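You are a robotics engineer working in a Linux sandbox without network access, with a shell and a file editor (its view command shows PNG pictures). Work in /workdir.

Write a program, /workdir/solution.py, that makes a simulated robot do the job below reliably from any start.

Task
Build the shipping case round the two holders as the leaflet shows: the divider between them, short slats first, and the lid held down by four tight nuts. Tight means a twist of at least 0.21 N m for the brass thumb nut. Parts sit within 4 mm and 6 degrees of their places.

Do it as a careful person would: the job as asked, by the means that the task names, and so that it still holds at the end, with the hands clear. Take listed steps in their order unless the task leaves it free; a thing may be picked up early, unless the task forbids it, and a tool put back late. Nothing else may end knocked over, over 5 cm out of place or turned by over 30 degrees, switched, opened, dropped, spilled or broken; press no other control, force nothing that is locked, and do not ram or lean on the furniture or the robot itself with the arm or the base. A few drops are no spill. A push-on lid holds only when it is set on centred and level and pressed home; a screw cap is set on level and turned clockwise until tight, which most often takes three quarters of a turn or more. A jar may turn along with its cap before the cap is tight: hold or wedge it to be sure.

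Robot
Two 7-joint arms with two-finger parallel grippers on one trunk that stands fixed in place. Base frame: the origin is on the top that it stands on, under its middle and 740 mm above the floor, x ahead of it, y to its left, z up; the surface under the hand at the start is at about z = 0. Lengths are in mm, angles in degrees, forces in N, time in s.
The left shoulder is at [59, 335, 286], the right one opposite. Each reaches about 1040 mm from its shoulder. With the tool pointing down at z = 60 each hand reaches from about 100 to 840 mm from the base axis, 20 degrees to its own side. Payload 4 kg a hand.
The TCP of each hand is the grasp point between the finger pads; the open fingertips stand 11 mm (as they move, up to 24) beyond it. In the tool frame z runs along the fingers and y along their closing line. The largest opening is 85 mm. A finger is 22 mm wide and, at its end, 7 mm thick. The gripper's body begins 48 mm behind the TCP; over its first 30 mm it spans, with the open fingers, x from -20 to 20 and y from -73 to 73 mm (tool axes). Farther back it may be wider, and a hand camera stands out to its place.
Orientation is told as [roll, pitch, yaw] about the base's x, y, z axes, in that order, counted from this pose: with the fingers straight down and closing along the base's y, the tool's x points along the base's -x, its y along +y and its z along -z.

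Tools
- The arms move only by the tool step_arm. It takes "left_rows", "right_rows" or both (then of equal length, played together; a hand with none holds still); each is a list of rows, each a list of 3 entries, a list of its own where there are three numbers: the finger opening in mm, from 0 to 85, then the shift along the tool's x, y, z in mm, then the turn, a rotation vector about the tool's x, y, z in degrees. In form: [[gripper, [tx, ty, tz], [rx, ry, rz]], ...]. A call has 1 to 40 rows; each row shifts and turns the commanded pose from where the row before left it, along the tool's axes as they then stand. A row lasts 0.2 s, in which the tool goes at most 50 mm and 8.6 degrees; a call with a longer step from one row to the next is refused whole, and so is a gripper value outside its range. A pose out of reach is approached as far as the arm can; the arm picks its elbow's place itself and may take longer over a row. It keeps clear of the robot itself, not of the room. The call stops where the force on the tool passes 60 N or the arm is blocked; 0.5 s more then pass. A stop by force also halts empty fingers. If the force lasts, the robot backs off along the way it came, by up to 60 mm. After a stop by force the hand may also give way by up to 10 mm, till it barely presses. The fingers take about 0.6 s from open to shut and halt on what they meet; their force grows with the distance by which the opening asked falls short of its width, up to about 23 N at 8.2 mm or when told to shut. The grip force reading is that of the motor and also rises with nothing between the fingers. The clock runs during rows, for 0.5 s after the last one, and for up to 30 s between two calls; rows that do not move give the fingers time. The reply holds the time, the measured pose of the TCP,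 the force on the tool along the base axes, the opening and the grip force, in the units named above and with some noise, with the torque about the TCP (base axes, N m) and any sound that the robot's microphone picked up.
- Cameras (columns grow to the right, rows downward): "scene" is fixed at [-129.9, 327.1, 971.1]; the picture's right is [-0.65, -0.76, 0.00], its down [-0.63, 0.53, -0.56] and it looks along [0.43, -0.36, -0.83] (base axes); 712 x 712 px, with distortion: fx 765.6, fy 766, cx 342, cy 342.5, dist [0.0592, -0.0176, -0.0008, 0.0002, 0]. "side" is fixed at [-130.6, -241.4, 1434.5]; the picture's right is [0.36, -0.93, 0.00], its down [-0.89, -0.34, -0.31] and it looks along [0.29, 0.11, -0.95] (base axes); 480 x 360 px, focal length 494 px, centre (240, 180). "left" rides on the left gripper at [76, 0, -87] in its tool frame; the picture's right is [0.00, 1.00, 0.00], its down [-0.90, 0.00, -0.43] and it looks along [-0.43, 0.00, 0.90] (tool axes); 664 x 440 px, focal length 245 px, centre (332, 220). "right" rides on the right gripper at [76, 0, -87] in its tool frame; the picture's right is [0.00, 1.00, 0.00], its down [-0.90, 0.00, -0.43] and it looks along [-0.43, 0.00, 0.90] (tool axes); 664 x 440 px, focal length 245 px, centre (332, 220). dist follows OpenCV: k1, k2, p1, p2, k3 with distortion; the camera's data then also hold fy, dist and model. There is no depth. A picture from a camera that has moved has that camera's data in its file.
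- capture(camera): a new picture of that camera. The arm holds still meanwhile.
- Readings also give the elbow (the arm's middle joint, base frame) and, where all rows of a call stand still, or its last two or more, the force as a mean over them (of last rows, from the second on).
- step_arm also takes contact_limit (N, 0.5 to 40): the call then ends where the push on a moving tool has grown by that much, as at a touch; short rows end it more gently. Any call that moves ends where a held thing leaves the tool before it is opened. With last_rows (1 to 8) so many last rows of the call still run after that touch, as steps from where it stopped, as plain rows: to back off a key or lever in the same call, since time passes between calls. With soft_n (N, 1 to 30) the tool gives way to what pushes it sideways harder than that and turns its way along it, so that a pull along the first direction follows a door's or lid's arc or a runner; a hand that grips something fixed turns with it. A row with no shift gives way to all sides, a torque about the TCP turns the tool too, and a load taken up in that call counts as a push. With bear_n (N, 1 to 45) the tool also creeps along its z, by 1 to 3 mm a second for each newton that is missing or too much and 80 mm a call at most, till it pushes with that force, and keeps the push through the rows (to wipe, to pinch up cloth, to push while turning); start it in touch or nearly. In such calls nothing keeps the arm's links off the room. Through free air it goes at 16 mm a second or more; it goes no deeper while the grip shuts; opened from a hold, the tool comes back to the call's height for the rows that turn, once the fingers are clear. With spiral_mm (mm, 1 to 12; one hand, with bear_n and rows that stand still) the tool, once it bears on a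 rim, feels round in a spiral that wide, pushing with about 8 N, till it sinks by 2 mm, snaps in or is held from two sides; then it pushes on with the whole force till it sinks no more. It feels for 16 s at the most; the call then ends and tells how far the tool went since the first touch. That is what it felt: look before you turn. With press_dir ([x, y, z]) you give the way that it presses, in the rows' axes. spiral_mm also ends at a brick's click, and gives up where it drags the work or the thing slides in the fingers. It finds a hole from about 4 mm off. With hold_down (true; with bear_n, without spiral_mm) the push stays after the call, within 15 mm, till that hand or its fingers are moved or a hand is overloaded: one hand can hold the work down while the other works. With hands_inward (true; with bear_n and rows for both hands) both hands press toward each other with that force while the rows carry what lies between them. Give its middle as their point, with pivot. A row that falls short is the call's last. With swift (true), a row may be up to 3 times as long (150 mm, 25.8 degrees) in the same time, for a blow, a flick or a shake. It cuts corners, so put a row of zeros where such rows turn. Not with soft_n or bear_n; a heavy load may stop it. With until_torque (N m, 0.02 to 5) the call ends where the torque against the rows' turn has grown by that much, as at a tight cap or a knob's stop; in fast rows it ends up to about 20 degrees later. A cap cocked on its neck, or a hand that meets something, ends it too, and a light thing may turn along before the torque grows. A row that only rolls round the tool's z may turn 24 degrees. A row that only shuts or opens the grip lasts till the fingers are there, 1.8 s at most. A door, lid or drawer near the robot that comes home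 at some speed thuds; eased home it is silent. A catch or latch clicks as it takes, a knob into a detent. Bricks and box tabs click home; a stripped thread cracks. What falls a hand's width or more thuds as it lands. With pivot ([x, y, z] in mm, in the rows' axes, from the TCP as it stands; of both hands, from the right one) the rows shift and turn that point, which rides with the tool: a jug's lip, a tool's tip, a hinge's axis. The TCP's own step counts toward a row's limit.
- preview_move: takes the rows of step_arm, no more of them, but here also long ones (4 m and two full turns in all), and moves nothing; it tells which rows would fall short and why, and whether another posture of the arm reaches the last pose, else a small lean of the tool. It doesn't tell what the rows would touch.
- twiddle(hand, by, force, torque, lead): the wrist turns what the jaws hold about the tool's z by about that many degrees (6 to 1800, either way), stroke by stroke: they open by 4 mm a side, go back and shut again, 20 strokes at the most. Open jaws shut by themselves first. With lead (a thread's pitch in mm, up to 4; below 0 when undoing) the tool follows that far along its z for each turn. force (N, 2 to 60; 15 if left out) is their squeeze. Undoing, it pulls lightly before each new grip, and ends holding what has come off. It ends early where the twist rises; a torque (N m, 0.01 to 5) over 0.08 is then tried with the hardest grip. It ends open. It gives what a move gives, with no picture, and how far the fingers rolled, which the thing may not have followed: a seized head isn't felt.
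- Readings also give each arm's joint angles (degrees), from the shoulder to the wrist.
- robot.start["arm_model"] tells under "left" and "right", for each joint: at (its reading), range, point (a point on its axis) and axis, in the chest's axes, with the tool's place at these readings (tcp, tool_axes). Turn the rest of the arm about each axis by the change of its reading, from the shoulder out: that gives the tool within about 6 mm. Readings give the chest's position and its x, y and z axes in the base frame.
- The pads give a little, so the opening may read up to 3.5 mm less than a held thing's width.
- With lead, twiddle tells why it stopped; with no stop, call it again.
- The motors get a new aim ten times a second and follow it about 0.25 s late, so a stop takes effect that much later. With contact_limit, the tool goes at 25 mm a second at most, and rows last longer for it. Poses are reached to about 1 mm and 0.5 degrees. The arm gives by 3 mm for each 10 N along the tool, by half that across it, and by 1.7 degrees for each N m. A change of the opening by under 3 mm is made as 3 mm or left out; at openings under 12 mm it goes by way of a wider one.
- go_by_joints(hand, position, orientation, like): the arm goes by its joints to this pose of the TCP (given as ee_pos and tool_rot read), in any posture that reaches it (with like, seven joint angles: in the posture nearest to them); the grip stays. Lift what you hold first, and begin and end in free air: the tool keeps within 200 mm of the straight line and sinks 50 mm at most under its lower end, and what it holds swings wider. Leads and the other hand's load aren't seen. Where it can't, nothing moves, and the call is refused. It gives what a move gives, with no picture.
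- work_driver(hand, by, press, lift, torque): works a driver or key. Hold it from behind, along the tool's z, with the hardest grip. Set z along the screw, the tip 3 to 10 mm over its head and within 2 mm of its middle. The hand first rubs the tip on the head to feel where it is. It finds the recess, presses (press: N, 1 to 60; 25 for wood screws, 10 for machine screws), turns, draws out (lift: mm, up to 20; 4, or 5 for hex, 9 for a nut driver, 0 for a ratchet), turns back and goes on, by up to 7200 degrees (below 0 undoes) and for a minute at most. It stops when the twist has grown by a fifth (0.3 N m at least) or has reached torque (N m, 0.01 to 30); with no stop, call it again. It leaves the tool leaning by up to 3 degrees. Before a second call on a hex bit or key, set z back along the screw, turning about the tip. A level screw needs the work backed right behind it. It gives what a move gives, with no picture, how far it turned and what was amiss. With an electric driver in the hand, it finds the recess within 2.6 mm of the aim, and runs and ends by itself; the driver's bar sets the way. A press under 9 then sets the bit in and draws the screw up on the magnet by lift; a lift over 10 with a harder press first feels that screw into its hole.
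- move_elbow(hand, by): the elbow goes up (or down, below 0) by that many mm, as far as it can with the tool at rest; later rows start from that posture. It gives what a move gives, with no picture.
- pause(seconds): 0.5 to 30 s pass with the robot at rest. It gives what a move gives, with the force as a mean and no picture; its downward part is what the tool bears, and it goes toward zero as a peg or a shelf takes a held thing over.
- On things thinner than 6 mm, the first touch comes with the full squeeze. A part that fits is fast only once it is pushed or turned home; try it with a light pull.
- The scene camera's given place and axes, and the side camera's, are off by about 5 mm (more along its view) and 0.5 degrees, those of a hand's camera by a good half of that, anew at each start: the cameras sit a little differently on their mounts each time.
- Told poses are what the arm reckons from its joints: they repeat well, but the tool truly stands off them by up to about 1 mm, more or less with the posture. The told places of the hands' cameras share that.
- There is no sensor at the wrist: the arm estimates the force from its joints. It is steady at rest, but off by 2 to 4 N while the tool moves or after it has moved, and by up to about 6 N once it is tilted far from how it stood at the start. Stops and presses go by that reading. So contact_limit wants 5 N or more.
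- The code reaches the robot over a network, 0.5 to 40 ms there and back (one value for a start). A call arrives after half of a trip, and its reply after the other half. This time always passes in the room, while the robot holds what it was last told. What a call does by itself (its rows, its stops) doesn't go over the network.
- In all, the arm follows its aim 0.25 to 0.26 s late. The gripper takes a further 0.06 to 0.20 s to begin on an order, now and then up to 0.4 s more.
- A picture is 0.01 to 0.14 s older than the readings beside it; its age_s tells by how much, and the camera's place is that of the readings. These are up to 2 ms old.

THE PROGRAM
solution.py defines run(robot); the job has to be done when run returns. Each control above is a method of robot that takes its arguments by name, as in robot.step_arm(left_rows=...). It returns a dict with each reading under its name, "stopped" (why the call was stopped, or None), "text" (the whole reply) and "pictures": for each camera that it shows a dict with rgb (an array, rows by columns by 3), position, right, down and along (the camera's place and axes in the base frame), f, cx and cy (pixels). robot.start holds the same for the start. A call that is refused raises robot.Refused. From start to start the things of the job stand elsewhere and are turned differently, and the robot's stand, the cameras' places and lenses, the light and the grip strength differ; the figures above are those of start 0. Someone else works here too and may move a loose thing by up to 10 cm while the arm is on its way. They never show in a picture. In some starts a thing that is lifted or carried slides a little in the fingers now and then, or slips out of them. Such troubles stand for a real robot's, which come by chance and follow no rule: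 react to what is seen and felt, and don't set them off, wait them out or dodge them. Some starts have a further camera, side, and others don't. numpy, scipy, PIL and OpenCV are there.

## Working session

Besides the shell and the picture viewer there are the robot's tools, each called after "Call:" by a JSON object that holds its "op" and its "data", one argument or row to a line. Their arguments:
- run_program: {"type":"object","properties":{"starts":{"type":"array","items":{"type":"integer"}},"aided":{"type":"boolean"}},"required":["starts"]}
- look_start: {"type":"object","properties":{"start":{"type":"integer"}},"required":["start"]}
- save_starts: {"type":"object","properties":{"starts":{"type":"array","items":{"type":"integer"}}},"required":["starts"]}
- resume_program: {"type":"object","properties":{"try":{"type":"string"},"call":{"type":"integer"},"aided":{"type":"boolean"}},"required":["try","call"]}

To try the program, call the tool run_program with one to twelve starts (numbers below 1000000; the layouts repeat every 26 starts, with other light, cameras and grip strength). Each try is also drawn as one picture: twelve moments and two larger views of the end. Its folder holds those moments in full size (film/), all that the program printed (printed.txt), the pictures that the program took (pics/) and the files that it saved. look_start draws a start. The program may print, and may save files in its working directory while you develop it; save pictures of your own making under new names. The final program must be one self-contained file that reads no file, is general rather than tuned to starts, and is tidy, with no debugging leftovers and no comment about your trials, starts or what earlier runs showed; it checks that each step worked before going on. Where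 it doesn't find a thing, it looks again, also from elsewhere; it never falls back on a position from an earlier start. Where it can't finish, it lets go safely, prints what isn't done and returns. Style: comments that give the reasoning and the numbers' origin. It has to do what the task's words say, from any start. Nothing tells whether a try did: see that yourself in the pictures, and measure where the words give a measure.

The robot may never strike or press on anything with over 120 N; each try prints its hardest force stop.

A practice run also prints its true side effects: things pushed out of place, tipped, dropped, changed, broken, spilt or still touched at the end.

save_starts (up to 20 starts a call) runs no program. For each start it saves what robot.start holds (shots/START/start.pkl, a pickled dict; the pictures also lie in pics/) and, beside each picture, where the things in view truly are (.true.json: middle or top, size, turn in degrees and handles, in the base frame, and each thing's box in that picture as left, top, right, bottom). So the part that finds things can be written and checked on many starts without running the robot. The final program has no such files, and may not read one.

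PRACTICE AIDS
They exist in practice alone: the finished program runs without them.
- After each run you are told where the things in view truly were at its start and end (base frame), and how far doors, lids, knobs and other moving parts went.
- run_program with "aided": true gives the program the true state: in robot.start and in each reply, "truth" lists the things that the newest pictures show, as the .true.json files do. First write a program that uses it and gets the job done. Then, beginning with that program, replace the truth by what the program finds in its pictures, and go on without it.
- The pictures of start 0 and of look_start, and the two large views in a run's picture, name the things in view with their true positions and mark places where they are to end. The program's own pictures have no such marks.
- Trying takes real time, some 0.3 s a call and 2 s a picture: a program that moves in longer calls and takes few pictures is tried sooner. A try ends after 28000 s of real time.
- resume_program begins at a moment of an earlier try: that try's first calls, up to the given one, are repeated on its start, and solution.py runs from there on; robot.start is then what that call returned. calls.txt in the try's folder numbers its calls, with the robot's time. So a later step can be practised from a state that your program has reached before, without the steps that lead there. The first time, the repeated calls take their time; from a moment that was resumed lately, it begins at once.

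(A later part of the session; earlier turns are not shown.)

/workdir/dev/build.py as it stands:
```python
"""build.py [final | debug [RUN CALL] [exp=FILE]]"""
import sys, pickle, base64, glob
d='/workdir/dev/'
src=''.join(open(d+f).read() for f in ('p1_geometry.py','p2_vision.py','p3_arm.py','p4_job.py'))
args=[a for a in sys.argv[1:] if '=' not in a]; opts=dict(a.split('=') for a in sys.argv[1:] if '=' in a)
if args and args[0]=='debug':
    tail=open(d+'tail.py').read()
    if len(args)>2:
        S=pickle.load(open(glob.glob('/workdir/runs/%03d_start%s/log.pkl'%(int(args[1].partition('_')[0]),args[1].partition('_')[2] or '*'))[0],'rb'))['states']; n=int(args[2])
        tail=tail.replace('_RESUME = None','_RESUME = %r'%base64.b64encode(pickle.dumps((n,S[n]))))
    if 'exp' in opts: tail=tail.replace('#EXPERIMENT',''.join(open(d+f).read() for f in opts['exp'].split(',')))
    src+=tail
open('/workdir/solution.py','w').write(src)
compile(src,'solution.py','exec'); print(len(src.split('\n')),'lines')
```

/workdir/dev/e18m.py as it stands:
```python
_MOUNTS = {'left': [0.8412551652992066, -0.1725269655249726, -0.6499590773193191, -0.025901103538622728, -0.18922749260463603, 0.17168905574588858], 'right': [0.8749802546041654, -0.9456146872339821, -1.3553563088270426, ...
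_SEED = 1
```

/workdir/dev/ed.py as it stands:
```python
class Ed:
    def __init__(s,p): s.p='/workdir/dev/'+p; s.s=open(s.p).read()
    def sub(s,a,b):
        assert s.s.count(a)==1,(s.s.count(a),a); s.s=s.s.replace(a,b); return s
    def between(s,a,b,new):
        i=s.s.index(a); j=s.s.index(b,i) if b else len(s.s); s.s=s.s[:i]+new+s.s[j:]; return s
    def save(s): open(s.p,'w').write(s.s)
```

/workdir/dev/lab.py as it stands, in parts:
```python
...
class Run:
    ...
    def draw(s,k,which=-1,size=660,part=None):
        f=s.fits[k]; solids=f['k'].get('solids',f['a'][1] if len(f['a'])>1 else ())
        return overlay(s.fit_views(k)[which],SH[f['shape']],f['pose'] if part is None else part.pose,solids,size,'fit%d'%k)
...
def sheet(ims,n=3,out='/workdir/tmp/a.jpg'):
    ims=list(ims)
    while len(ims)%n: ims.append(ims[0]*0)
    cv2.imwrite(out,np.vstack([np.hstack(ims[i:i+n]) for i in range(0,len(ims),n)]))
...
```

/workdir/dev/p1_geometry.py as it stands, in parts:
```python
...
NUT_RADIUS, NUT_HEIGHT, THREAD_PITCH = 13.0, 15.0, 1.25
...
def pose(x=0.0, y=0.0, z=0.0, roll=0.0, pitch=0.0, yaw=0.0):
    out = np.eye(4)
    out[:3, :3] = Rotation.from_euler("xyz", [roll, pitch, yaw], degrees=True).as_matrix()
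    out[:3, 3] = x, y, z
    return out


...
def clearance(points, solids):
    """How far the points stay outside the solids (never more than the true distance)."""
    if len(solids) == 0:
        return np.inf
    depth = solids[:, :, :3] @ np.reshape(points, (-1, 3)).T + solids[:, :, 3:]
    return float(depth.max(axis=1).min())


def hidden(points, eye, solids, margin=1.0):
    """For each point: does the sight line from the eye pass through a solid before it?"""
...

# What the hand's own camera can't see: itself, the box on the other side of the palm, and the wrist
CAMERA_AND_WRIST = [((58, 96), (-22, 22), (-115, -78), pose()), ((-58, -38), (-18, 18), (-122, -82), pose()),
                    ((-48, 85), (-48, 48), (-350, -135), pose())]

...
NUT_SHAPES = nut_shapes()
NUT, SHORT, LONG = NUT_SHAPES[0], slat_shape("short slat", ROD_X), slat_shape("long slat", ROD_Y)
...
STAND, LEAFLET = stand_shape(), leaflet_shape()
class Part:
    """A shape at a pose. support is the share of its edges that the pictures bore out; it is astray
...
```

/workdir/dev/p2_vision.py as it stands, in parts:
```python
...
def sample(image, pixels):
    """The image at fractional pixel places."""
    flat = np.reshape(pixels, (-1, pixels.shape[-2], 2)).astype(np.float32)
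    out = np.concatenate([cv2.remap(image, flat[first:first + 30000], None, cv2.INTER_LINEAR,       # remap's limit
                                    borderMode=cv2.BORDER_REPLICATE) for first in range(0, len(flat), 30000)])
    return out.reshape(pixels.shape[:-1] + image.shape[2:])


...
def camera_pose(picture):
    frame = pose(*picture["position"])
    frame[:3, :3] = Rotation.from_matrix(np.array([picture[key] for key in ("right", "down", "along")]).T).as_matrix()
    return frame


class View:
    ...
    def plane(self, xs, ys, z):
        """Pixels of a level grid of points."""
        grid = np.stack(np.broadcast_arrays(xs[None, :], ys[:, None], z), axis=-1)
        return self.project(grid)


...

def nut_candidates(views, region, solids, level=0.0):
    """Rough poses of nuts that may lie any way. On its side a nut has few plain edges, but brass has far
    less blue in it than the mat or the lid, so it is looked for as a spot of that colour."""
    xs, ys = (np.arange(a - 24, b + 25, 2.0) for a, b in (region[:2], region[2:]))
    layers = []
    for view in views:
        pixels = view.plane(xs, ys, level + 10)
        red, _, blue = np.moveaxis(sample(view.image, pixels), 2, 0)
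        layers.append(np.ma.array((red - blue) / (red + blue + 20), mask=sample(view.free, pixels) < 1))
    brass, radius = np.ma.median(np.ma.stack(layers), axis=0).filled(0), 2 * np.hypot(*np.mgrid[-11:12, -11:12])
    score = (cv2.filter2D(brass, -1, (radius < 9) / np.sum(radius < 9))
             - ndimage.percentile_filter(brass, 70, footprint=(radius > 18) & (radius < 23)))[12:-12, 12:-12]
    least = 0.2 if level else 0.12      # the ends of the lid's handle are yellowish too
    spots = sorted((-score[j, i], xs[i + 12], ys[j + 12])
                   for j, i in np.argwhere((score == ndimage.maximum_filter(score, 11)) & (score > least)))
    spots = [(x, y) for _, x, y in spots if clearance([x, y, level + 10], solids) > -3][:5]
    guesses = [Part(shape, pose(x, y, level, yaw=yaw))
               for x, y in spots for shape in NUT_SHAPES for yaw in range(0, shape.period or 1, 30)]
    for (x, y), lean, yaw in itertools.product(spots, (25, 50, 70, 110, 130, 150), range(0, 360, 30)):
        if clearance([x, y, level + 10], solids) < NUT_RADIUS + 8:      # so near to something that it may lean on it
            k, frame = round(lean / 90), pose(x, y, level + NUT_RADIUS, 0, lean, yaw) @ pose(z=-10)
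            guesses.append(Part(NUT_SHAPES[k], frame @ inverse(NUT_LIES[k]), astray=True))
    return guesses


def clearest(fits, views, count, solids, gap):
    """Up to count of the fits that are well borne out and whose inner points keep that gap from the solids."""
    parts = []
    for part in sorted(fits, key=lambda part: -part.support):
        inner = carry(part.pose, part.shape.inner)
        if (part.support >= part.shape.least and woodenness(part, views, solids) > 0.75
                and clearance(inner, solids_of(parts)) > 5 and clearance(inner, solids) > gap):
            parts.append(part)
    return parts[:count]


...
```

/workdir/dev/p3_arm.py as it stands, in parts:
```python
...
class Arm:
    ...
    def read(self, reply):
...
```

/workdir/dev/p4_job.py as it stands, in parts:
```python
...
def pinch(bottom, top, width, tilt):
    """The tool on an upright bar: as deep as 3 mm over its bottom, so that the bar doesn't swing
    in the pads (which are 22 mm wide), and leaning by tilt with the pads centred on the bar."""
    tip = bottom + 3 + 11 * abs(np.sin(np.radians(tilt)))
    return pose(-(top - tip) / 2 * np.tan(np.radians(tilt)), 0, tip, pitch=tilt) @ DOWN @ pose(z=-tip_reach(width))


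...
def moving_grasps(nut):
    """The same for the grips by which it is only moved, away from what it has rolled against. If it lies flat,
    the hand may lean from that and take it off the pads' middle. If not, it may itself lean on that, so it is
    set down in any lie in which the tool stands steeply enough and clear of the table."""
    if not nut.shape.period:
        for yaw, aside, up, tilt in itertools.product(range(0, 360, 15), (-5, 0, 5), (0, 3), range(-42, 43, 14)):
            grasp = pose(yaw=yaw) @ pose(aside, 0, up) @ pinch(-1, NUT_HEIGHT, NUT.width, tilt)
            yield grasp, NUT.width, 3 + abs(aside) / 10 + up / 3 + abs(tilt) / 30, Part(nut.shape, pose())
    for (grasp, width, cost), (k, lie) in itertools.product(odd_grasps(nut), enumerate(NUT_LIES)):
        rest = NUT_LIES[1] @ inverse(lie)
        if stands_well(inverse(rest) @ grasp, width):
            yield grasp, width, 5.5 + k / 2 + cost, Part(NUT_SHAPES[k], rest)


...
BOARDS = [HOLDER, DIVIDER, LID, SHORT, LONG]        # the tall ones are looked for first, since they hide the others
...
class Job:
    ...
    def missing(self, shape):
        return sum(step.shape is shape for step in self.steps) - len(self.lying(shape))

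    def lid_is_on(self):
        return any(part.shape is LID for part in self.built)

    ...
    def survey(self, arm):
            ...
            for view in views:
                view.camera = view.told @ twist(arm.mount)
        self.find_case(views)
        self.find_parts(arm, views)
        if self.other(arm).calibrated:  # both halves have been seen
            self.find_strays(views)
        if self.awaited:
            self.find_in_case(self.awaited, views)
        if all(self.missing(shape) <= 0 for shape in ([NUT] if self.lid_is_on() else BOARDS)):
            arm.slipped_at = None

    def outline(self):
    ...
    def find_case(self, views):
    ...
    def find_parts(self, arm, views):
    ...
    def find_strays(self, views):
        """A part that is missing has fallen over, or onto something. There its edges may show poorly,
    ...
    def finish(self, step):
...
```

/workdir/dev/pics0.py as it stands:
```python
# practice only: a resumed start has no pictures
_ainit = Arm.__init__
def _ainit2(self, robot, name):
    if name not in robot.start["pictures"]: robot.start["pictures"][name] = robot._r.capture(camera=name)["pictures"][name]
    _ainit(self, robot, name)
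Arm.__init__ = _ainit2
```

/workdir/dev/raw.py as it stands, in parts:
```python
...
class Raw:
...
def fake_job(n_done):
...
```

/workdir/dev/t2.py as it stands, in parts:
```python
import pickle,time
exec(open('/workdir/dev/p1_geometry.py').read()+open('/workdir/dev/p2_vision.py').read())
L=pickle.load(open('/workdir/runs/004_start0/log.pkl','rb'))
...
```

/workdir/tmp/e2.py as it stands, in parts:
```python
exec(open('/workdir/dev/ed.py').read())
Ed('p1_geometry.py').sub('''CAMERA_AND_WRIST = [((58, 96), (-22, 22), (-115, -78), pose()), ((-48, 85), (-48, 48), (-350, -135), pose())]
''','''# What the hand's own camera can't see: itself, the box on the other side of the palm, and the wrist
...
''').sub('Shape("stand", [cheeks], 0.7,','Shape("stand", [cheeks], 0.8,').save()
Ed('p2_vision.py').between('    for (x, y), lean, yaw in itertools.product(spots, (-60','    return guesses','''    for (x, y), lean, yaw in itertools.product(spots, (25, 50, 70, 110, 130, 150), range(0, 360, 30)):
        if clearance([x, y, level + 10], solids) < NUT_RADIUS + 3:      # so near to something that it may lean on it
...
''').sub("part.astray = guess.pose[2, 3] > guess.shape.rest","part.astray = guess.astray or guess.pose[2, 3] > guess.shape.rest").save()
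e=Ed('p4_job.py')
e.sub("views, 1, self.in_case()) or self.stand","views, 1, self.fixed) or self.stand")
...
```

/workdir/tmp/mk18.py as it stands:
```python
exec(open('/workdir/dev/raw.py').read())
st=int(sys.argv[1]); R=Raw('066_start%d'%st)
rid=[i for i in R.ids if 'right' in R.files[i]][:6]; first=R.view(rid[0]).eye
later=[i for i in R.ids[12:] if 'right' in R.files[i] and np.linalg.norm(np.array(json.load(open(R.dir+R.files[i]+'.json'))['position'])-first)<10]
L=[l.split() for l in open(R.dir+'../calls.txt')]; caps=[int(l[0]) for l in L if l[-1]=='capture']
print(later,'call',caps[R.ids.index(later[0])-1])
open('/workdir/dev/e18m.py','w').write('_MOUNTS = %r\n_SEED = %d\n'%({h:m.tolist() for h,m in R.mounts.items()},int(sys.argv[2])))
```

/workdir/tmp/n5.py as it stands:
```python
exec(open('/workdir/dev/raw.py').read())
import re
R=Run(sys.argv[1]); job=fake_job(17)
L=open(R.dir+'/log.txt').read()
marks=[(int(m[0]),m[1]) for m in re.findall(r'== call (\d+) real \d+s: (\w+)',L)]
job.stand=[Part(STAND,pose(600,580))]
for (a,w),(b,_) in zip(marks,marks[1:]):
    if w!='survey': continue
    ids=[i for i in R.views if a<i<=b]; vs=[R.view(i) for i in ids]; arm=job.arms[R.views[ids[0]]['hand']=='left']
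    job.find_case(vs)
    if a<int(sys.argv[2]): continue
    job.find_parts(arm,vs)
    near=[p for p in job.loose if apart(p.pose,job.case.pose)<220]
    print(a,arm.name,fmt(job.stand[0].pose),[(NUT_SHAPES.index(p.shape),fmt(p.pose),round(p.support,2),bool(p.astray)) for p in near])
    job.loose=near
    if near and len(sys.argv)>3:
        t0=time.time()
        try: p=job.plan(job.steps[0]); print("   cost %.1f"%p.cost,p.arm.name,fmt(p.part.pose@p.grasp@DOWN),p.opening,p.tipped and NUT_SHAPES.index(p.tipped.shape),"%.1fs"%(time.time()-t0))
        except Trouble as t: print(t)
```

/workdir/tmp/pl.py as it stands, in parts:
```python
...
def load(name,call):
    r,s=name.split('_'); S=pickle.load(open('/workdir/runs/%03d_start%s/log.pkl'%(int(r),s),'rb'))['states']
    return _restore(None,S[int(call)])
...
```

```bash
cd /workdir && python3 - <<'E'
exec(open('/workdir/dev/ed.py').read())
Ed('p2_vision.py').sub('''    layers = []
    for view in views:
        pixels = view.plane(xs, ys, level + 10)
        red, _, blue = np.moveaxis(sample(view.image, pixels), 2, 0)
        layers.append(np.ma.array((red - blue) / (red + blue + 20), mask=sample(view.free, pixels) < 1))
''','''    coarse, layers = np.array([(x, y, level + 10) for y in ys[::3] for x in xs[::3]]), []
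    for view in views:
        pixels = view.plane(xs, ys, level + 10)
        red, _, blue = np.moveaxis(sample(view.image, pixels), 2, 0)
        covered = cv2.resize(1.0 * hidden(coarse, view.eye, solids).reshape(len(ys[::3]), -1), (len(xs), len(ys))) > 0.5
        layers.append(np.ma.array((red - blue) / (red + blue + 20), mask=covered | (sample(view.free, pixels) < 1)))
''').save()
Ed('p4_job.py').sub('''        for yaw, aside, up, tilt in itertools.product(range(0, 360, 15), (-5, 0, 5), (0, 3), range(-42, 43, 14)):
            grasp = pose(yaw=yaw) @ pose(aside, 0, up) @ pinch(-1, NUT_HEIGHT, NUT.width, tilt)
            yield grasp, NUT.width, 3 + abs(aside) / 10 + up / 3 + abs(tilt) / 30, Part(nut.shape, pose())
''','''        for yaw, off, tilt in itertools.product(range(0, 360, 15), (0 * X, -5 * X, 5 * X, 3 * Z), range(-42, 43, 7)):
            grasp = pose(yaw=yaw) @ pose(*off) @ pinch(-1, NUT_HEIGHT, NUT.width, tilt)
            yield grasp, NUT.width, 3 + off.any() / 2 + abs(tilt) / 30, Part(nut.shape, pose())
''').save()
Ed('p1_geometry.py').sub('''# What the hand's own camera can't see: itself, the box on the other side of the palm, and the wrist
''','''# What the hand's own camera can't see: itself, the box on the other side of the palm, and the wrist with its lug
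''').sub('''((-48, 85), (-48, 48), (-350, -135), pose())]''','''((-52, 52), (-52, 52), (-350, -135), pose()), ((52, 88), (-48, 48), (-185, -135), pose())]''').save()
E
python3 tmp/n5.py 67 50 p
```

```text
55 left (515.2 219.8 -0.4 | -0.1 -0.1 115.3) [(0, '(447.0 86.7 0.0 | -0.0 -0.0 -0.0)', 0.98, False)]
   cost 7.5 left (448.7 93.4 28.4 | 0.0 -21.0 -105.0) 46 0 17.9s
124 left (519.7 222.1 -0.4 | -0.1 -0.1 113.1) []
175 left (519.8 221.7 -0.4 | -0.2 0.0 113.2) [(0, '(317.8 -21.6 3.1 | 1.3 19.6 -176.7)', 0.96, True)]
   cost 8.2 left (305.5 -21.6 30.8 | -1.4 -26.6 3.5) 46 0 11.1s
217 left (519.7 221.7 -0.2 | -0.1 -0.0 113.2) [(0, '(318.8 -22.6 3.6 | -0.1 23.0 179.8)', 0.99, True)]
   cost 8.0 left (304.9 -22.6 30.5 | 0.1 -30.0 -0.2) 46 0 9.9s
235 right (519.7 221.7 -0.2 | -0.1 -0.0 113.2) [(0, '(317.7 -21.8 2.0 | -0.3 19.8 179.2)', np.float64(0.68), True)]
   cost 7.9 left (305.3 -21.8 29.7 | 0.3 -26.8 -0.9) 46 0 8.7s
261 left (519.4 221.7 -0.0 | -0.0 -0.1 113.1) [(0, '(316.5 -21.2 1.7 | 1.6 15.2 -145.4)', np.float64(0.86), True)]
   cost 9.0 left (302.6 -25.6 30.3 | 7.5 -34.7 0.8) 46 0 9.6s
279 right (519.4 221.7 -0.0 | -0.0 -0.1 113.1) [(0, '(317.7 -22.4 4.6 | -0.1 20.6 179.8)', 0.85, True)]
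   cost 7.7 left (306.0 -22.4 29.3 | 0.1 -27.6 -0.2) 46 0 16.0s
303 left (519.1 222.0 0.3 | -0.1 -0.1 112.8) [(0, '(318.4 -22.1 4.2 | -0.3 21.1 179.3)', 1.0, True)]
   cost 8.0 left (304.1 -22.1 28.7 | 0.3 -35.1 -0.8) 46 0 15.0s
321 right (519.1 222.0 0.3 | -0.1 -0.1 112.8) [(0, '(317.9 -22.3 3.7 | -0.3 21.2 179.3)', 0.92, True)]
   cost 7.8 left (303.6 -22.3 28.1 | 0.3 -35.2 -0.8) 46 0 10.5s
348 left (519.2 221.8 0.2 | -0.0 -0.0 112.9) [(1, '(315.2 -13.5 -0.0 | -0.0 -0.0 -178.7)', 0.55, False)]
   cost 5.5 left (301.7 -13.8 28.3 | 0.0 -30.0 1.3) 46 0 2.1s
363 right (519.2 221.8 0.2 | -0.0 -0.0 112.9) [(1, '(314.4 -20.8 -0.0 | 0.0 -0.0 -178.9)', 0.83, False), (1, '(487.6 2.2 -1.1 | -0.1 -16.5 -179.6)', np.float64(0.69), True)]
   cost 5.3 left (300.9 -21.1 28.3 | -0.0 -30.0 1.1) 46 0 4.8s
382 right (519.2 221.8 0.2 | -0.0 -0.0 112.9) [(1, '(487.6 2.2 -1.1 | -0.1 -16.5 -179.6)', np.float64(0.69), True), (0, '(317.3 -21.7 2.4 | -0.2 19.4 179.4)', np.float64(0.78), True), (1, '(494.0 -63.3 1.4 | -0.5 -7.7 2.1)', 0.74, True)]
   cost 7.9 left (305.2 -21.7 30.1 | 0.2 -26.4 -0.6) 46 0 11.7s
400 left (519.6 222.1 0.1 | -0.0 -0.1 113.1) [(1, '(494.0 -63.3 1.4 | -0.5 -7.7 2.1)', 0.74, True), (0, '(318.4 -22.2 4.3 | 0.1 22.6 -179.8)', 1.0, True)]
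   cost 7.8 left (303.5 -22.2 28.4 | -0.1 -36.6 0.2) 46 0 13.1s
```

```bash
cd /workdir && python3 - <<'E'
exec(open('/workdir/dev/ed.py').read())
Ed('p2_vision.py').sub('''    brass, radius = np.ma.median(np.ma.stack(layers), axis=0).filled(0), 2 * np.hypot(*np.mgrid[-11:12, -11:12])
''','''    layers, radius = np.ma.stack(layers), 2 * np.hypot(*np.mgrid[-11:12, -11:12])
    brass = np.ma.median(layers, axis=0).filled(0) * (layers.count(axis=0) > 1)     # one view can't tell its lie
''').sub("level + 10], solids) > -3][:5]","level + 10], solids) > 3][:5]").save()
Ed('p4_job.py').sub('''        if all(self.missing(shape) <= 0 for shape in ([NUT] if self.lid_is_on() else BOARDS)):
            arm.slipped_at = None
''','''        if not self.lid_is_on() and all(self.missing(shape) <= 0 for shape in BOARDS):
            arm.slipped_at = None       # a fallen nut may need those further views each time
''').save()
E
python3 tmp/n5.py 67 50; cat > tmp/n7.py <<'E'
# all nut-stage surveys of final-build runs: new against old detection
exec(open('/workdir/dev/raw.py').read())
for name in sys.argv[1:]:
    R=Raw(name); job=fake_job(0)
    rid=[i for i in R.ids if 'right' in R.files[i]][:6]; job.find_case([R.view(i) for i in rid])
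    for st in job.steps[:17]: job.finish(st)
    job.stand=[Part(STAND,pose(600,580))]
    P={i:np.array(json.load(open(R.dir+R.files[i]+'.json'))['position']) for i in R.ids}
    starts=[k for k,i in enumerate(R.ids[:-5]) if abs(P[i][2]-381.5)<3 and abs(P[R.ids[k+1]][2]-424)<3 and abs(P[i][1])>400]
    for k in starts:
        ids=[R.ids[k]]
        while k+len(ids)<len(R.ids) and k+len(ids) not in starts and P[R.ids[k+len(ids)]][2]>355 and len(ids)<12: ids.append(R.ids[k+len(ids)])
        if k<130: continue
        vs=[R.view(i) for i in ids]; arm=job.arms['left' in R.files[ids[0]]]
        try: job.find_case(vs)
        except Trouble: continue
        if job.case.support<.6: continue
        job.loose=[]; t=time.time(); job.find_parts(arm,vs); job.find_strays(vs)
        print(name,ids[0],len(ids),arm.name[0],'%.2f %.1fs'%(job.case.support,time.time()-t),*['%d(%.0f %.0f %.0f)%.2f%s'%(NUT_SHAPES.index(p.shape),*p.pose[:3,3],p.support,'A'*bool(p.astray)) for p in job.loose],flush=True)
E
export OMP_NUM_THREADS=1 OPENBLAS_NUM_THREADS=1; (python3 tmp/n7.py 066_start187 066_start188 066_start189 066_start191 > tmp/a0.txt & python3 tmp/n7.py 066_start194 066_start195 046_start144 053_start154 > tmp/a1.txt; wait); cat tmp/a0.txt tmp/a1.txt
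```

```text
55 left (515.2 219.8 -0.4 | -0.1 -0.1 115.3) [(0, '(447.0 86.7 0.0 | -0.0 -0.0 -0.0)', 0.98, False)]
124 left (519.7 222.1 -0.4 | -0.1 -0.1 113.1) []
175 left (519.8 221.7 -0.4 | -0.2 0.0 113.2) [(0, '(317.8 -21.6 3.1 | 1.3 19.6 -176.7)', 0.96, True)]
217 left (519.7 221.7 -0.2 | -0.1 -0.0 113.2) [(0, '(318.5 -22.6 3.4 | -0.5 22.2 178.8)', 0.95, True)]
235 right (519.7 221.7 -0.2 | -0.1 -0.0 113.2) [(0, '(318.5 -22.6 3.4 | -0.5 22.2 178.8)', 0.95, True)]
261 left (519.4 221.7 -0.0 | -0.0 -0.1 113.1) [(0, '(313.1 -23.8 0.0 | -0.0 -0.0 -0.0)', 0.63, False)]
279 right (519.4 221.7 -0.0 | -0.0 -0.1 113.1) [(0, '(313.0 -21.6 -0.0 | -0.0 -0.0 0.0)', 0.72, False)]
303 left (519.1 222.0 0.3 | -0.1 -0.1 112.8) [(0, '(318.2 -22.1 4.1 | -0.8 20.3 177.9)', 1.0, True)]
321 right (519.1 222.0 0.3 | -0.1 -0.1 112.8) [(0, '(317.9 -22.3 3.7 | -0.3 21.2 179.3)', 0.92, True)]
348 left (519.2 221.8 0.2 | -0.0 -0.0 112.9) [(1, '(305.5 -29.3 3.5 | -0.9 -43.1 -148.6)', 0.43, True)]
363 right (519.2 221.8 0.2 | -0.0 -0.0 112.9) [(1, '(305.5 -29.3 3.5 | -0.9 -43.1 -148.6)', 0.43, True)]
382 right (519.2 221.8 0.2 | -0.0 -0.0 112.9) [(0, '(313.0 -21.6 -0.0 | 0.0 -0.0 0.0)', 0.74, False)]
400 left (519.6 222.1 0.1 | -0.0 -0.1 113.1) [(0, '(312.8 -24.0 -0.0 | -0.0 -0.0 0.0)', 0.75, False)]
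066_start187 776 6 r 0.70 1.7s 0(362 -483 -0)1.00 0(403 -374 0)1.00
066_start187 796 6 l 0.66 3.5s 0(567 254 0)0.92 0(592 311 0)0.86
066_start187 830 12 r 0.69 2.9s 0(403 -264 -0)1.00 0(362 -483 -1)0.98
066_start188 810 6 r 0.78 1.4s 0(368 -500 -0)1.00 0(360 -429 0)1.00
066_start188 830 6 l 0.73 2.4s 0(565 269 -0)0.87 0(543 356 0)0.85
066_start188 863 12 r 0.73 5.9s 0(369 -238 -0)0.97 0(360 -429 -1)0.97 1(495 3 0)0.68A 1(488 -38 -1)0.65A
066_start188 1219 12 l 0.61 3.8s 0(407 217 -0)0.98
066_start189 728 6 r 0.78 1.4s 0(402 -381 0)1.00 0(373 -461 0)1.00
066_start189 748 6 l 0.76 2.2s 0(471 293 -0)0.98 0(498 341 0)0.93 1(438 -95 183)0.47A
066_start189 1029 12 l 0.66 7.3s 0(404 89 0)0.94 0(498 341 0)0.87 1(466 -158 182)0.40A
066_start189 1177 6 l 0.61 2.6s 0(404 89 -0)0.92 1(436 -66 184)0.57A 1(460 49 181)0.43A
066_start189 1196 6 l 0.64 1.9s 0(404 89 -1)0.93 1(460 49 183)0.40A
066_start189 1215 6 r 0.63 1.6s 1(462 41 185)0.46A
066_start189 1233 5 r 0.65 1.5s 1(432 -48 182)0.42A
066_start189 1250 6 l 0.68 1.3s 0(404 89 0)0.89
066_start189 1268 6 l 0.62 2.6s 0(404 89 -0)0.91 1(439 -45 183)0.50A 1(457 49 184)0.44A
066_start189 1287 6 r 0.63 1.0s
066_start189 1306 6 r 0.62 3.0s 1(494 -37 0)0.81A 1(493 -77 -0)0.81A 1(462 28 186)0.42A
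066_start189 1325 5 l 0.66 1.1s 0(404 89 -0)0.95
066_start189 1340 6 l 0.64 1.9s 0(404 89 -0)0.90 1(441 -57 185)0.51A
066_start189 1360 6 r 0.65 1.9s
066_start191 654 6 r 0.82 1.5s 0(255 -396 0)1.00 0(440 -361 1)0.98
066_start191 674 6 l 0.78 1.5s 0(564 417 0)0.92 0(508 470 0)0.92
066_start191 707 12 r 0.78 2.8s 0(255 -396 0)1.00 2(442 -349 0)0.88
066_start191 879 6 r 0.72 2.2s 0(255 -396 0)1.00 2(442 -349 -0)0.90 1(461 -22 183)0.43A
066_start191 932 12 l 0.71 3.0s 2(574 445 -1)0.68 1(468 -2 183)0.42A
066_start194 665 6 r 0.78 2.4s 0(332 -493 0)1.00 0(509 -415 0)0.98
066_start194 685 6 l 0.78 2.6s 0(566 252 -0)0.94 0(473 331 -0)0.93
066_start194 1092 12 l 0.66 7.8s 2(501 237 -0)0.80 1(337 -84 185)0.48A
066_start194 1129 6 l 0.62 4.4s 2(502 237 -0)0.82 1(457 -92 181)0.43A
066_start194 1183 6 l 0.65 4.6s 2(502 237 -0)0.86
066_start194 1201 6 l 0.63 4.2s 2(502 237 -0)0.74 0(462 110 185)0.66A
066_start194 1258 5 l 0.62 4.4s 2(502 237 -1)0.85 1(382 13 183)0.49A 1(439 40 185)0.43A
066_start194 1274 6 l 0.60 5.6s 2(502 237 0)0.81 1(394 -30 185)0.40A
066_start195 649 6 r 0.77 1.6s 0(367 -546 -0)1.00 0(393 -456 0)0.98
066_start195 669 6 l 0.77 2.1s 0(534 255 0)0.96 0(589 207 1)0.95 1(442 -93 185)0.58A
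066_start195 823 12 r 0.67 2.2s 2(324 -276 -0)0.98
066_start195 1028 6 r 0.67 1.3s 2(324 -276 -0)0.99
046_start144 745 6 r 0.85 1.3s 0(369 -308 1)1.00 0(423 -377 0)1.00
046_start144 764 6 l 0.81 1.7s 0(549 395 0)0.90 0(521 518 0)0.82
046_start144 1100 12 l 0.65 4.6s 0(386 312 0)0.96 1(446 -8 183)0.40A
```

```bash
cd /workdir && python3 - <<'E'
exec(open('/workdir/dev/ed.py').read())
Ed('p2_vision.py').between('    coarse, layers = np.array([(x, y, level + 10)','    guesses = [Part(shape, pose(x, y, level','''    coarse, layers = np.array([(x, y, level + 10) for y in ys[::3] for x in xs[::3]]), []
    for view in views:
        pixels = view.plane(xs, ys, level + 10)
        red, _, blue = np.moveaxis(sample(view.image, pixels), 2, 0)
        covered = cv2.resize(1.0 * hidden(coarse, view.eye, solids).reshape(len(ys[::3]), -1), (len(xs), len(ys))) > 0.5
        layers.append(np.ma.array((red - blue) / (red + blue + 20), mask=covered | (sample(view.free, pixels) < 1)))
    layers, radius = np.ma.stack(layers), 2 * np.hypot(*np.mgrid[-11:12, -11:12])
    brass = np.ma.array(np.ma.median(layers, axis=0), mask=layers.count(axis=0) < 2)    # one view can't tell its lie
    # A spot has to stand out from half of what is round it; the rest may be what it has rolled against.
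    score = (cv2.filter2D(brass.filled(0), -1, (radius < 9) / np.sum(radius < 9))
             - ndimage.median_filter(brass.filled(1), footprint=(radius > 18) & (radius < 23)))[12:-12, 12:-12]
    least = 0.2 if level else 0.12      # the ends of the lid's handle are yellowish too
    spots = sorted((-score[j, i], xs[i + 12], ys[j + 12])
                   for j, i in np.argwhere((score == ndimage.maximum_filter(score, 11)) & (score > least)))
    spots = [(x, y) for _, x, y in spots if clearance([x, y, level + 10], solids) > 3][:5]
''').save()
E
cat > tmp/n8.py <<'E'
src=open('/workdir/tmp/n7.py').read()
exec(src.split('for name in')[0])
import inspect,re
code=open('/workdir/dev/p2_vision.py').read(); code=code[code.index('def nut_candidates'):code.index('def clearest')]
exec(code.replace("    spots = [(x, y) for _, x, y in spots if","    print('   ',level,*['(%d %d)%.2f'%(x,y,-s) for s,x,y in spots if clearance([x, y, level + 10], solids) > 3][:7]) if spots else 0\n    spots = [(x, y) for _, x, y in spots if"))
exec('for name in'+src.split('for name in')[1])
E
export OMP_NUM_THREADS=1 OPENBLAS_NUM_THREADS=1; (python3 tmp/n8.py 066_start188 066_start189 > tmp/a0.txt & python3 tmp/n8.py 066_start194 066_start195 066_start191 > tmp/a1.txt; wait); cat tmp/a0.txt tmp/a1.txt
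```

```text
    0.0 (370 -495)0.22
066_start188 810 6 r 0.78 1.3s 0(368 -500 -0)1.00 0(360 -429 0)1.00
    0.0 (566 269)0.49 (544 357)0.48
066_start188 830 6 l 0.73 1.6s 0(565 269 -0)0.87 0(543 356 0)0.85
    0.0 (356 -432)0.32 (370 -244)0.17
066_start188 863 12 r 0.73 3.0s 0(369 -238 -0)0.97 0(360 -429 -1)0.97
    0.0 (408 221)0.35
    182.0
066_start188 1219 12 l 0.61 2.5s 0(407 217 -0)0.98
    0.0 (376 -454)0.27 (408 -378)0.14
066_start189 728 6 r 0.78 1.5s 0(402 -381 0)1.00 0(373 -461 0)1.00
    0.0 (498 341)0.49 (472 295)0.46
066_start189 748 6 l 0.76 1.6s 0(471 293 -0)0.98 0(498 341 0)0.93
    0.0 (498 342)0.50 (406 90)0.43
    182.0 (463 -151)0.33 (343 -151)0.33
066_start189 1029 12 l 0.66 6.0s 0(404 89 0)0.94 0(498 341 0)0.87 1(466 -158 182)0.40A
    0.0 (406 92)0.44
    182.0 (459 48)0.29
066_start189 1177 6 l 0.61 2.1s 0(404 89 -0)0.92 1(460 49 181)0.43A
    0.0 (406 92)0.45
    182.0 (459 48)0.24
066_start189 1196 6 l 0.64 2.1s 0(404 89 -1)0.94 1(460 49 183)0.40A
    0.0
    182.0 (459 34)0.29
066_start189 1215 6 r 0.63 1.8s 1(462 41 185)0.46A
    0.0
    182.0
066_start189 1233 5 r 0.65 1.0s
    0.0 (406 88)0.42
    182.0
066_start189 1250 6 l 0.68 1.3s 0(404 89 0)0.89
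    0.0 (402 92)0.42
    182.0 (459 48)0.30
066_start189 1268 6 l 0.62 2.0s 0(404 89 -0)0.91 1(457 49 184)0.44A
    0.0
    182.0
066_start189 1287 6 r 0.63 1.1s
    0.0
    182.0 (461 34)0.29
066_start189 1306 6 r 0.62 1.9s 1(462 28 186)0.42A
    0.0 (408 93)0.42
066_start189 1325 5 l 0.66 1.2s 0(404 89 -0)0.95
    0.0 (402 92)0.43
    182.0 (460 48)0.30
066_start189 1340 6 l 0.64 2.0s 0(404 89 -1)0.90 1(457 51 184)0.43A
    0.0
    182.0 (459 36)0.28
066_start189 1360 6 r 0.65 1.8s
    0.0 (510 -417)0.47 (330 -495)0.46
066_start194 665 6 r 0.78 1.7s 0(332 -493 0)1.00 0(509 -415 0)0.98
    0.0 (566 252)0.50 (474 332)0.46
066_start194 685 6 l 0.78 1.6s 0(566 252 -0)0.94 0(473 331 -0)0.93
    0.0 (502 237)0.44
    182.0 (340 -80)0.36
066_start194 1092 12 l 0.66 6.1s 2(501 237 -0)0.80 1(340 -88 182)0.46A
    0.0 (502 237)0.45
    182.0 (456 -84)0.26
066_start194 1129 6 l 0.62 3.3s 2(502 237 -0)0.82 1(457 -92 181)0.43A
    0.0 (504 237)0.43
066_start194 1183 6 l 0.65 2.8s 2(502 237 -0)0.86
    0.0 (502 237)0.46
    182.0 (456 111)0.27
066_start194 1201 6 l 0.63 3.1s 2(502 237 -0)0.74 0(462 110 185)0.66A
    0.0 (504 237)0.41
066_start194 1258 5 l 0.62 2.3s 2(502 237 -1)0.85
    0.0 (502 237)0.44
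    182.0
066_start194 1274 6 l 0.60 2.5s 2(502 237 0)0.81
    0.0 (362 -552)0.31 (396 -460)0.27
066_start195 649 6 r 0.77 1.6s 0(367 -546 -0)1.00 0(393 -456 0)0.98
    0.0 (590 207)0.51 (536 255)0.49
066_start195 669 6 l 0.77 1.6s 0(534 255 0)0.96 0(589 207 1)0.95
    0.0 (324 -271)0.36
    182.0
066_start195 823 12 r 0.67 2.4s 2(324 -276 -0)0.98
    0.0 (326 -272)0.31
    182.0 (333 -166)0.29
066_start195 1028 6 r 0.67 2.4s 2(324 -276 -0)0.99
    0.0 (254 -396)0.47 (444 -364)0.29
066_start191 654 6 r 0.82 1.6s 0(255 -396 0)1.00 0(440 -361 1)0.98
    0.0 (564 418)0.51 (510 470)0.51 (40 700)0.15
066_start191 674 6 l 0.78 1.6s 0(564 417 0)0.92 0(508 470 0)0.92
    0.0 (252 -396)0.46 (444 -348)0.41
066_start191 707 12 r 0.78 2.7s 0(255 -396 0)1.00 2(442 -349 0)0.88
    0.0 (252 -397)0.49 (446 -349)0.37
    182.0 (462 -21)0.29
066_start191 879 6 r 0.72 2.0s 0(255 -396 0)1.00 2(442 -349 -0)0.90 1(461 -22 183)0.43A
    0.0 (572 443)0.53
    182.0 (461 -6)0.30
066_start191 932 12 l 0.71 2.8s 2(574 445 -1)0.68 1(468 -2 183)0.42A
```

```bash
cd /workdir && python3 tmp/n5.py 67 50; python3 tmp/mk18.py 186 1; python3 dev/build.py debug exp=pics0.py,e18m.py,e18.py
```

```text
55 left (515.2 219.8 -0.4 | -0.1 -0.1 115.3) [(0, '(447.0 86.7 0.0 | -0.0 -0.0 -0.0)', 0.98, False)]
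124 left (519.7 222.1 -0.4 | -0.1 -0.1 113.1) []
175 left (519.8 221.7 -0.4 | -0.2 0.0 113.2) [(0, '(317.8 -21.6 3.2 | 1.3 19.8 -176.7)', 0.95, True)]
217 left (519.7 221.7 -0.2 | -0.1 -0.0 113.2) [(0, '(318.5 -22.6 3.4 | -0.5 22.2 178.8)', 0.95, True)]
235 right (519.7 221.7 -0.2 | -0.1 -0.0 113.2) [(0, '(318.5 -22.6 3.4 | -0.5 22.2 178.8)', 0.95, True)]
261 left (519.4 221.7 -0.0 | -0.0 -0.1 113.1) [(0, '(313.1 -23.8 0.0 | -0.0 -0.0 -0.0)', 0.63, False)]
279 right (519.4 221.7 -0.0 | -0.0 -0.1 113.1) [(0, '(313.0 -21.6 -0.0 | -0.0 -0.0 0.0)', 0.72, False)]
303 left (519.1 222.0 0.3 | -0.1 -0.1 112.8) [(0, '(318.3 -22.1 4.1 | 0.3 20.8 -179.2)', 1.0, True)]
321 right (519.1 222.0 0.3 | -0.1 -0.1 112.8) [(0, '(317.9 -22.4 3.8 | -0.2 21.3 179.4)', 0.92, True)]
348 left (519.2 221.8 0.2 | -0.0 -0.0 112.9) [(1, '(305.6 -24.4 0.1 | -0.0 -0.0 161.4)', 0.41, False)]
363 right (519.2 221.8 0.2 | -0.0 -0.0 112.9) [(1, '(305.6 -24.4 0.1 | -0.0 -0.0 161.4)', 0.41, False)]
382 right (519.2 221.8 0.2 | -0.0 -0.0 112.9) [(0, '(313.0 -21.6 -0.0 | 0.0 -0.0 0.0)', 0.74, False)]
400 left (519.6 222.1 0.1 | -0.0 -0.1 113.1) [(0, '(312.8 -24.0 -0.0 | -0.0 -0.0 0.0)', 0.75, False)]
[616] call 565
2198 lines
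```

Call:
{"op": "resume_program", "data": {
  "try": "066_start186",
  "call": 565
}}

```text
start 186: the program ran to its end; ended at 1358 s after 387 calls; force stops 0; side effects: none; picture: runs/068_start186/film.png
truly, at the start (base frame, mm): case floor middle [405.0, -60.0, 99.0], turned -90.0 degrees; short slat middle [241.0, -255.0, 14.0], turned 3.0 degrees; short slat middle [206.0, -301.0, 14.0], turned 2.0 degrees; long slat middle [263.0, 86.0, 14.0], turned -1.0 degrees; long slat middle [297.0, 155.0, 14.0], turned -12.0 degrees; short slat middle [207.0, -345.0, 14.0], turned 4.0 degrees; short slat middle [252.0, -392.0, 14.0], turned 0.0 degrees; long slat middle [300.0, 223.0, 14.0], turned 0.0 degrees; long slat middle [239.0, 276.0, 14.0], turned -2.0 degrees; short slat middle [236.0, -429.0, 14.0], turned 3.0 degrees; short slat middle [194.0, -496.0, 14.0], turned -12.0 degrees; long slat middle [272.0, 328.0, 14.0], turned -1.0 degrees; long slat middle [330.0, 406.0, 14.0], turned -5.0 degrees; waxed holder middle [408.0, -236.0, 79.0], turned -88.0 degrees; waxed holder middle [401.0, -405.0, 79.0], turned -105.0 degrees; card divider middle [515.0, 220.0, 76.0], turned -65.0 degrees
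truly, at the end (base frame, mm): case floor middle [405.0, -62.0, 99.0], turned -90.0 degrees; short slat middle [405.0, 41.0, 26.0], turned 179.0 degrees; short slat middle [405.0, -166.0, 26.0], turned -1.0 degrees; long slat middle [343.0, -61.0, 161.0], turned 89.0 degrees; long slat middle [343.0, -61.0, 53.0], turned 89.0 degrees; short slat middle [406.0, -164.0, 80.0], turned 0.0 degrees; short slat middle [405.0, 42.0, 134.0], turned 180.0 degrees; long slat middle [467.0, -62.0, 53.0], turned 90.0 degrees; long slat middle [467.0, -61.0, 107.0], turned 90.0 degrees; short slat middle [404.0, -165.0, 134.0], turned -1.0 degrees; short slat middle [406.0, 41.0, 80.0], turned 180.0 degrees; long slat middle [343.0, -60.0, 107.0], turned 89.0 degrees; long slat middle [468.0, -61.0, 161.0], turned 90.0 degrees; waxed holder middle [405.0, -16.0, 91.0], turned -91.0 degrees; case lid middle [406.0, -62.0, 190.0], turned -90.0 degrees; brass thumb nut middle [515.0, 321.0, 8.0], turned -116.0 degrees
Looking again: LET GO at the end, lean 54, height 56, time 818.
Looking again: the fingers didn't close on the nut.
Looking again: the fingers didn't close on the nut.
Looking again: no nut can be had.
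Looking again: no nut can be had.
Looking again: no nut can be had.
Looking again: no nut can be had.
Not done: nut, nut, nut, nut.
end: real 453 s, robot 1358 s, 386 calls, 4 steps left
```

```bash
cd /workdir && grep -n "TROUBLE\|plan \|detect nut" runs/068_start186/log.txt | cut -c1-230 | head -16; sed -n '60,71p' runs/068_start186/log.txt | cut -c1-250; n=$(grep -n "didn't close" runs/068_start186/log.txt | tail -1 | cut -d: -f1); sed -n "$((n-10)),$((n+2))p" runs/068_start186/log.txt | cut -c1-250; python3 - <<'E'
exec(open('/workdir/dev/lab.py').read().split("if __name__")[0])
R=Run(68)
ks=[k for k,f in enumerate(R.fits) if f['shape'].startswith('nut')][4:]
print(ks); sheet([R.draw(k,0,size=400) for k in ks],4)
E
```

```text
11:   detect nut 0.5s (378.3 -535.7 0.1 | 0.0 -0.0 -0.0)s1.00 (548.7 -415.5 0.3 | -0.0 0.0 -0.0)s0.94
24:   detect nut 0.4s (578.2 341.9 -0.4 | -0.0 -0.0 0.0)s0.92 (514.7 321.0 -0.2 | 0.0 -0.0 -0.0)s0.85
26:   plan 0.5s cost 3.6 left nut  (578.2 341.9 -0.4 | -0.0 -0.0 0.0) tool (578.2 341.9 26.1 | -0.0 -0.0 40.0) w26 o46   
41:!! TROUBLE LET GO at the end, lean 54, height 56, time 818
58:   detect nut 2.7s (444.5 66.5 3.6 | 0.3 21.0 90.8)s0.91 (514.8 320.8 -0.1 | 0.0 0.0 -0.0)s0.87
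60:   plan 5.7s cost 8.0 left nut ASTRAY (444.5 66.5 3.6 | 0.3 21.0 90.8) tool (444.4 85.3 26.8 | 0.5 49.0 91.0) w26 o46   
69:!! TROUBLE the fingers didn't close on the nut
87:   detect nut 2.8s (452.9 65.1 3.4 | -0.0 22.2 90.0)s0.91 (514.9 320.9 -0.3 | 0.0 -0.0 0.0)s0.81
98:   detect nut 0.5s (378.3 -535.6 0.3 | 0.0 -0.0 -0.0)s1.00 (548.7 -415.6 0.3 | -0.0 0.0 0.0)s0.93
100:   plan 4.9s cost 8.5 left nut ASTRAY (452.9 65.1 3.4 | -0.0 22.2 90.0) tool (452.9 82.2 27.0 | -0.0 43.2 90.0) w26 o46   
110:!! TROUBLE the fingers didn't close on the nut
128:   detect nut 3.2s (514.8 321.0 -0.2 | 0.0 -0.0 0.0)s0.95 (470.4 62.8 5.5 | 5.8 40.7 130.7)s0.78
138:   detect nut 0.4s (378.4 -535.7 0.2 | 0.0 -0.0 -0.0)s1.00 (548.9 -415.8 0.1 | -0.0 -0.0 0.0)s0.94
140:!! TROUBLE no nut can be had
150:   detect nut 0.5s (378.3 -535.7 0.5 | 0.0 -0.0 -0.0)s1.00 (548.6 -415.6 0.8 | -0.0 -0.0 0.0)s0.88
167:   detect nut 3.0s (514.9 320.9 -0.1 | 0.0 -0.0 0.0)s0.86 (470.7 62.8 5.2 | 4.8 40.7 128.8)s0.81
   plan 5.7s cost 8.0 left nut ASTRAY (444.5 66.5 3.6 | 0.3 21.0 90.8) tool (444.4 85.3 26.8 | 0.5 49.0 91.0) w26 o46   
#92 t890.0 r6.9 step_arm left {'left_rows': 30} [444.6, 84.7, 233.0] [0.7, 49.1, 91.5] F [2.4, -2.2, 3.1] M [0.32, 0.42, -0.34] w 46.3 g0 q [-39, 40, -62, 112, -23, 36, 94]  
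   fit4 nut  [94] (444.7 66.7 4.3 | 0.3 20.9 90.8) moved [-0.0, -0.2, 0.7, 0.0, -0.2, -0.0] s0.92
#95 t892.5 r0.6 step_arm left {'left_rows': 5} [444.8, 85.0, 69.1] [0.5, 49.0, 91.0] F [0.1, -3.7, 5.3] M [0.74, 0.29, -0.17] w 46.3 g0 q [-33, 63, -53, 118, -14, 14, 104]  
   fit5 nut  [97] (444.5 67.8 9.2 | 0.3 20.2 90.8) moved [-0.8, 0.2, 5.0, -0.0, -0.7, 0.0] s0.67
   fit6 nut  [94, 97] (444.6 68.1 12.3 | 0.3 19.9 90.8) moved [-0.7, -0.1, 3.0, -0.0, -0.3, 0.0] s0.88
#98 t895.7 r0.9 step_arm left {'left_rows': 8, 'contact_limit': 8} [445.2, 86.6, 35.6] [0.6, 48.3, 91.0] F [0.3, -1.0, 4.6] M [0.5, 0.27, -0.02] w 46.3 g0 q [-32, 67, -51, 117, -12, 11, 106]  
   fit7 nut  [100, 97] (444.5 68.2 11.7 | 0.4 19.9 90.8) moved [0.3, 0.2, -0.6, 0.1, -0.0, 0.0] s0.81
#101 t898.1 r6.3 step_arm left {'left_rows': 1} [444.8, 88.5, 38.2] [0.6, 48.3, 91.0] F [-1.9, 2.2, 11.7] M [0.74, 0.17, -0.07] w 0.0 g18 q [-32, 67, -51, 118, -12, 12, 106]  
!! TROUBLE the fingers didn't close on the nut
#102 t899.5 r5.1 step_arm left {'left_rows': 1} [445.1, 88.8, 38.6] [0.5, 48.3, 91.0] F [-0.8, -1.7, 5.7] M [0.7, 0.15, 0.06] w 9.9 g0 q [-32, 67, -51, 118, -12, 12, 106]  
#103 t901.2 r2.2 step_arm left {'left_rows': 6} [444.0, 85.7, 239.3] [0.3, 48.0, 91.0] F [-0.7, -3.0, 0.6] M [0.28, 0.11, 0.11] w 9.9 g0 q [-40, 39, -63, 112, -21, 36, 92]  
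   plan 4.9s cost 8.5 left nut ASTRAY (452.9 65.1 3.4 | -0.0 22.2 90.0) tool (452.9 82.2 27.0 | -0.0 43.2 90.0) w26 o46   
#159 t994.8 r4.3 step_arm right {'right_rows': 11} [421.2, -500.0, 299.3] [0.0, -0.1, -39.7] F [1.4, -0.9, -0.3] M [0.26, 0.05, 0.05] w 85.3 g0 q [-74, 34, -81, 91, 34, 84, 132]  
#160 t998.2 r1.7 step_arm left {'left_rows': 14} [451.6, 81.9, 233.5] [0.5, 43.4, 90.3] F [0.7, -1.7, 2.3] M [0.27, 0.28, -0.27] w 46.0 g0 q [-29, 32, -49, 109, -29, 42, 97]  
   fit8 nut  [162] (452.8 65.3 4.4 | -0.1 21.6 90.0) moved [-0.2, 0.0, 1.1, -0.1, -0.6, 0.0] s0.83
#163 t1000.9 r0.8 step_arm left {'left_rows': 5} [452.2, 82.2, 70.5] [-0.2, 42.4, 89.9] F [-0.2, -0.7, 3.6] M [0.22, 0.03, 0.02] w 46.0 g0 q [-25, 54, -46, 116, -24, 17, 108]  
   fit9 nut  [165] (452.7 66.3 9.0 | -0.1 20.6 90.0) moved [-0.7, 0.1, 4.6, 0.0, -1.0, 0.0] s0.75
   fit10 nut  [162, 165] (452.7 66.4 12.2 | 0.1 20.1 90.0) moved [-1.0, 0.1, 3.0, 0.1, -0.5, 0.0] s0.88
#166 t1004.1 r1.0 step_arm left {'left_rows': 8, 'contact_limit': 8} [452.4, 82.4, 36.1] [0.1, 41.4, 90.1] F [0.9, -1.8, 5.1] M [0.61, 0.07, -0.1] w 46.0 g0 q [-23, 58, -44, 116, -23, 13, 109]  
   fit11 nut  [168, 165] (452.6 66.3 12.6 | 0.2 20.5 90.0) moved [-0.2, 0.1, 0.3, 0.1, 0.5, -0.0] s0.83
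#169 t1006.5 r5.7 step_arm left {'left_rows': 1} [452.4, 82.4, 36.5] [0.1, 41.4, 90.1] F [-0.7, -2.3, 4.0] M [0.28, 0.23, -0.03] w 0.0 g19 q [-23, 58, -44, 116, -23, 13, 109]  
!! TROUBLE the fingers didn't close on the nut
#170 t1007.6 r4.4 step_arm left {'left_rows': 1} [452.4, 82.7, 36.5] [0.2, 40.9, 90.3] F [0.6, -1.0, 3.0] M [0.24, 0.43, -0.18] w 9.9 g0 q [-23, 58, -44, 116, -23, 14, 109]  
#171 t1009.5 r6.3 step_arm left {'left_rows': 6} [452.3, 83.7, 242.7] [0.2, 40.9, 90.2] F [-0.6, -2.2, 2.7] M [0.33, 0.17, 0.01] w 9.9 g0 q [-27, 29, -47, 107, -27, 44, 94]  
[4, 5, 6, 7, 8, 9, 10, 11]
```

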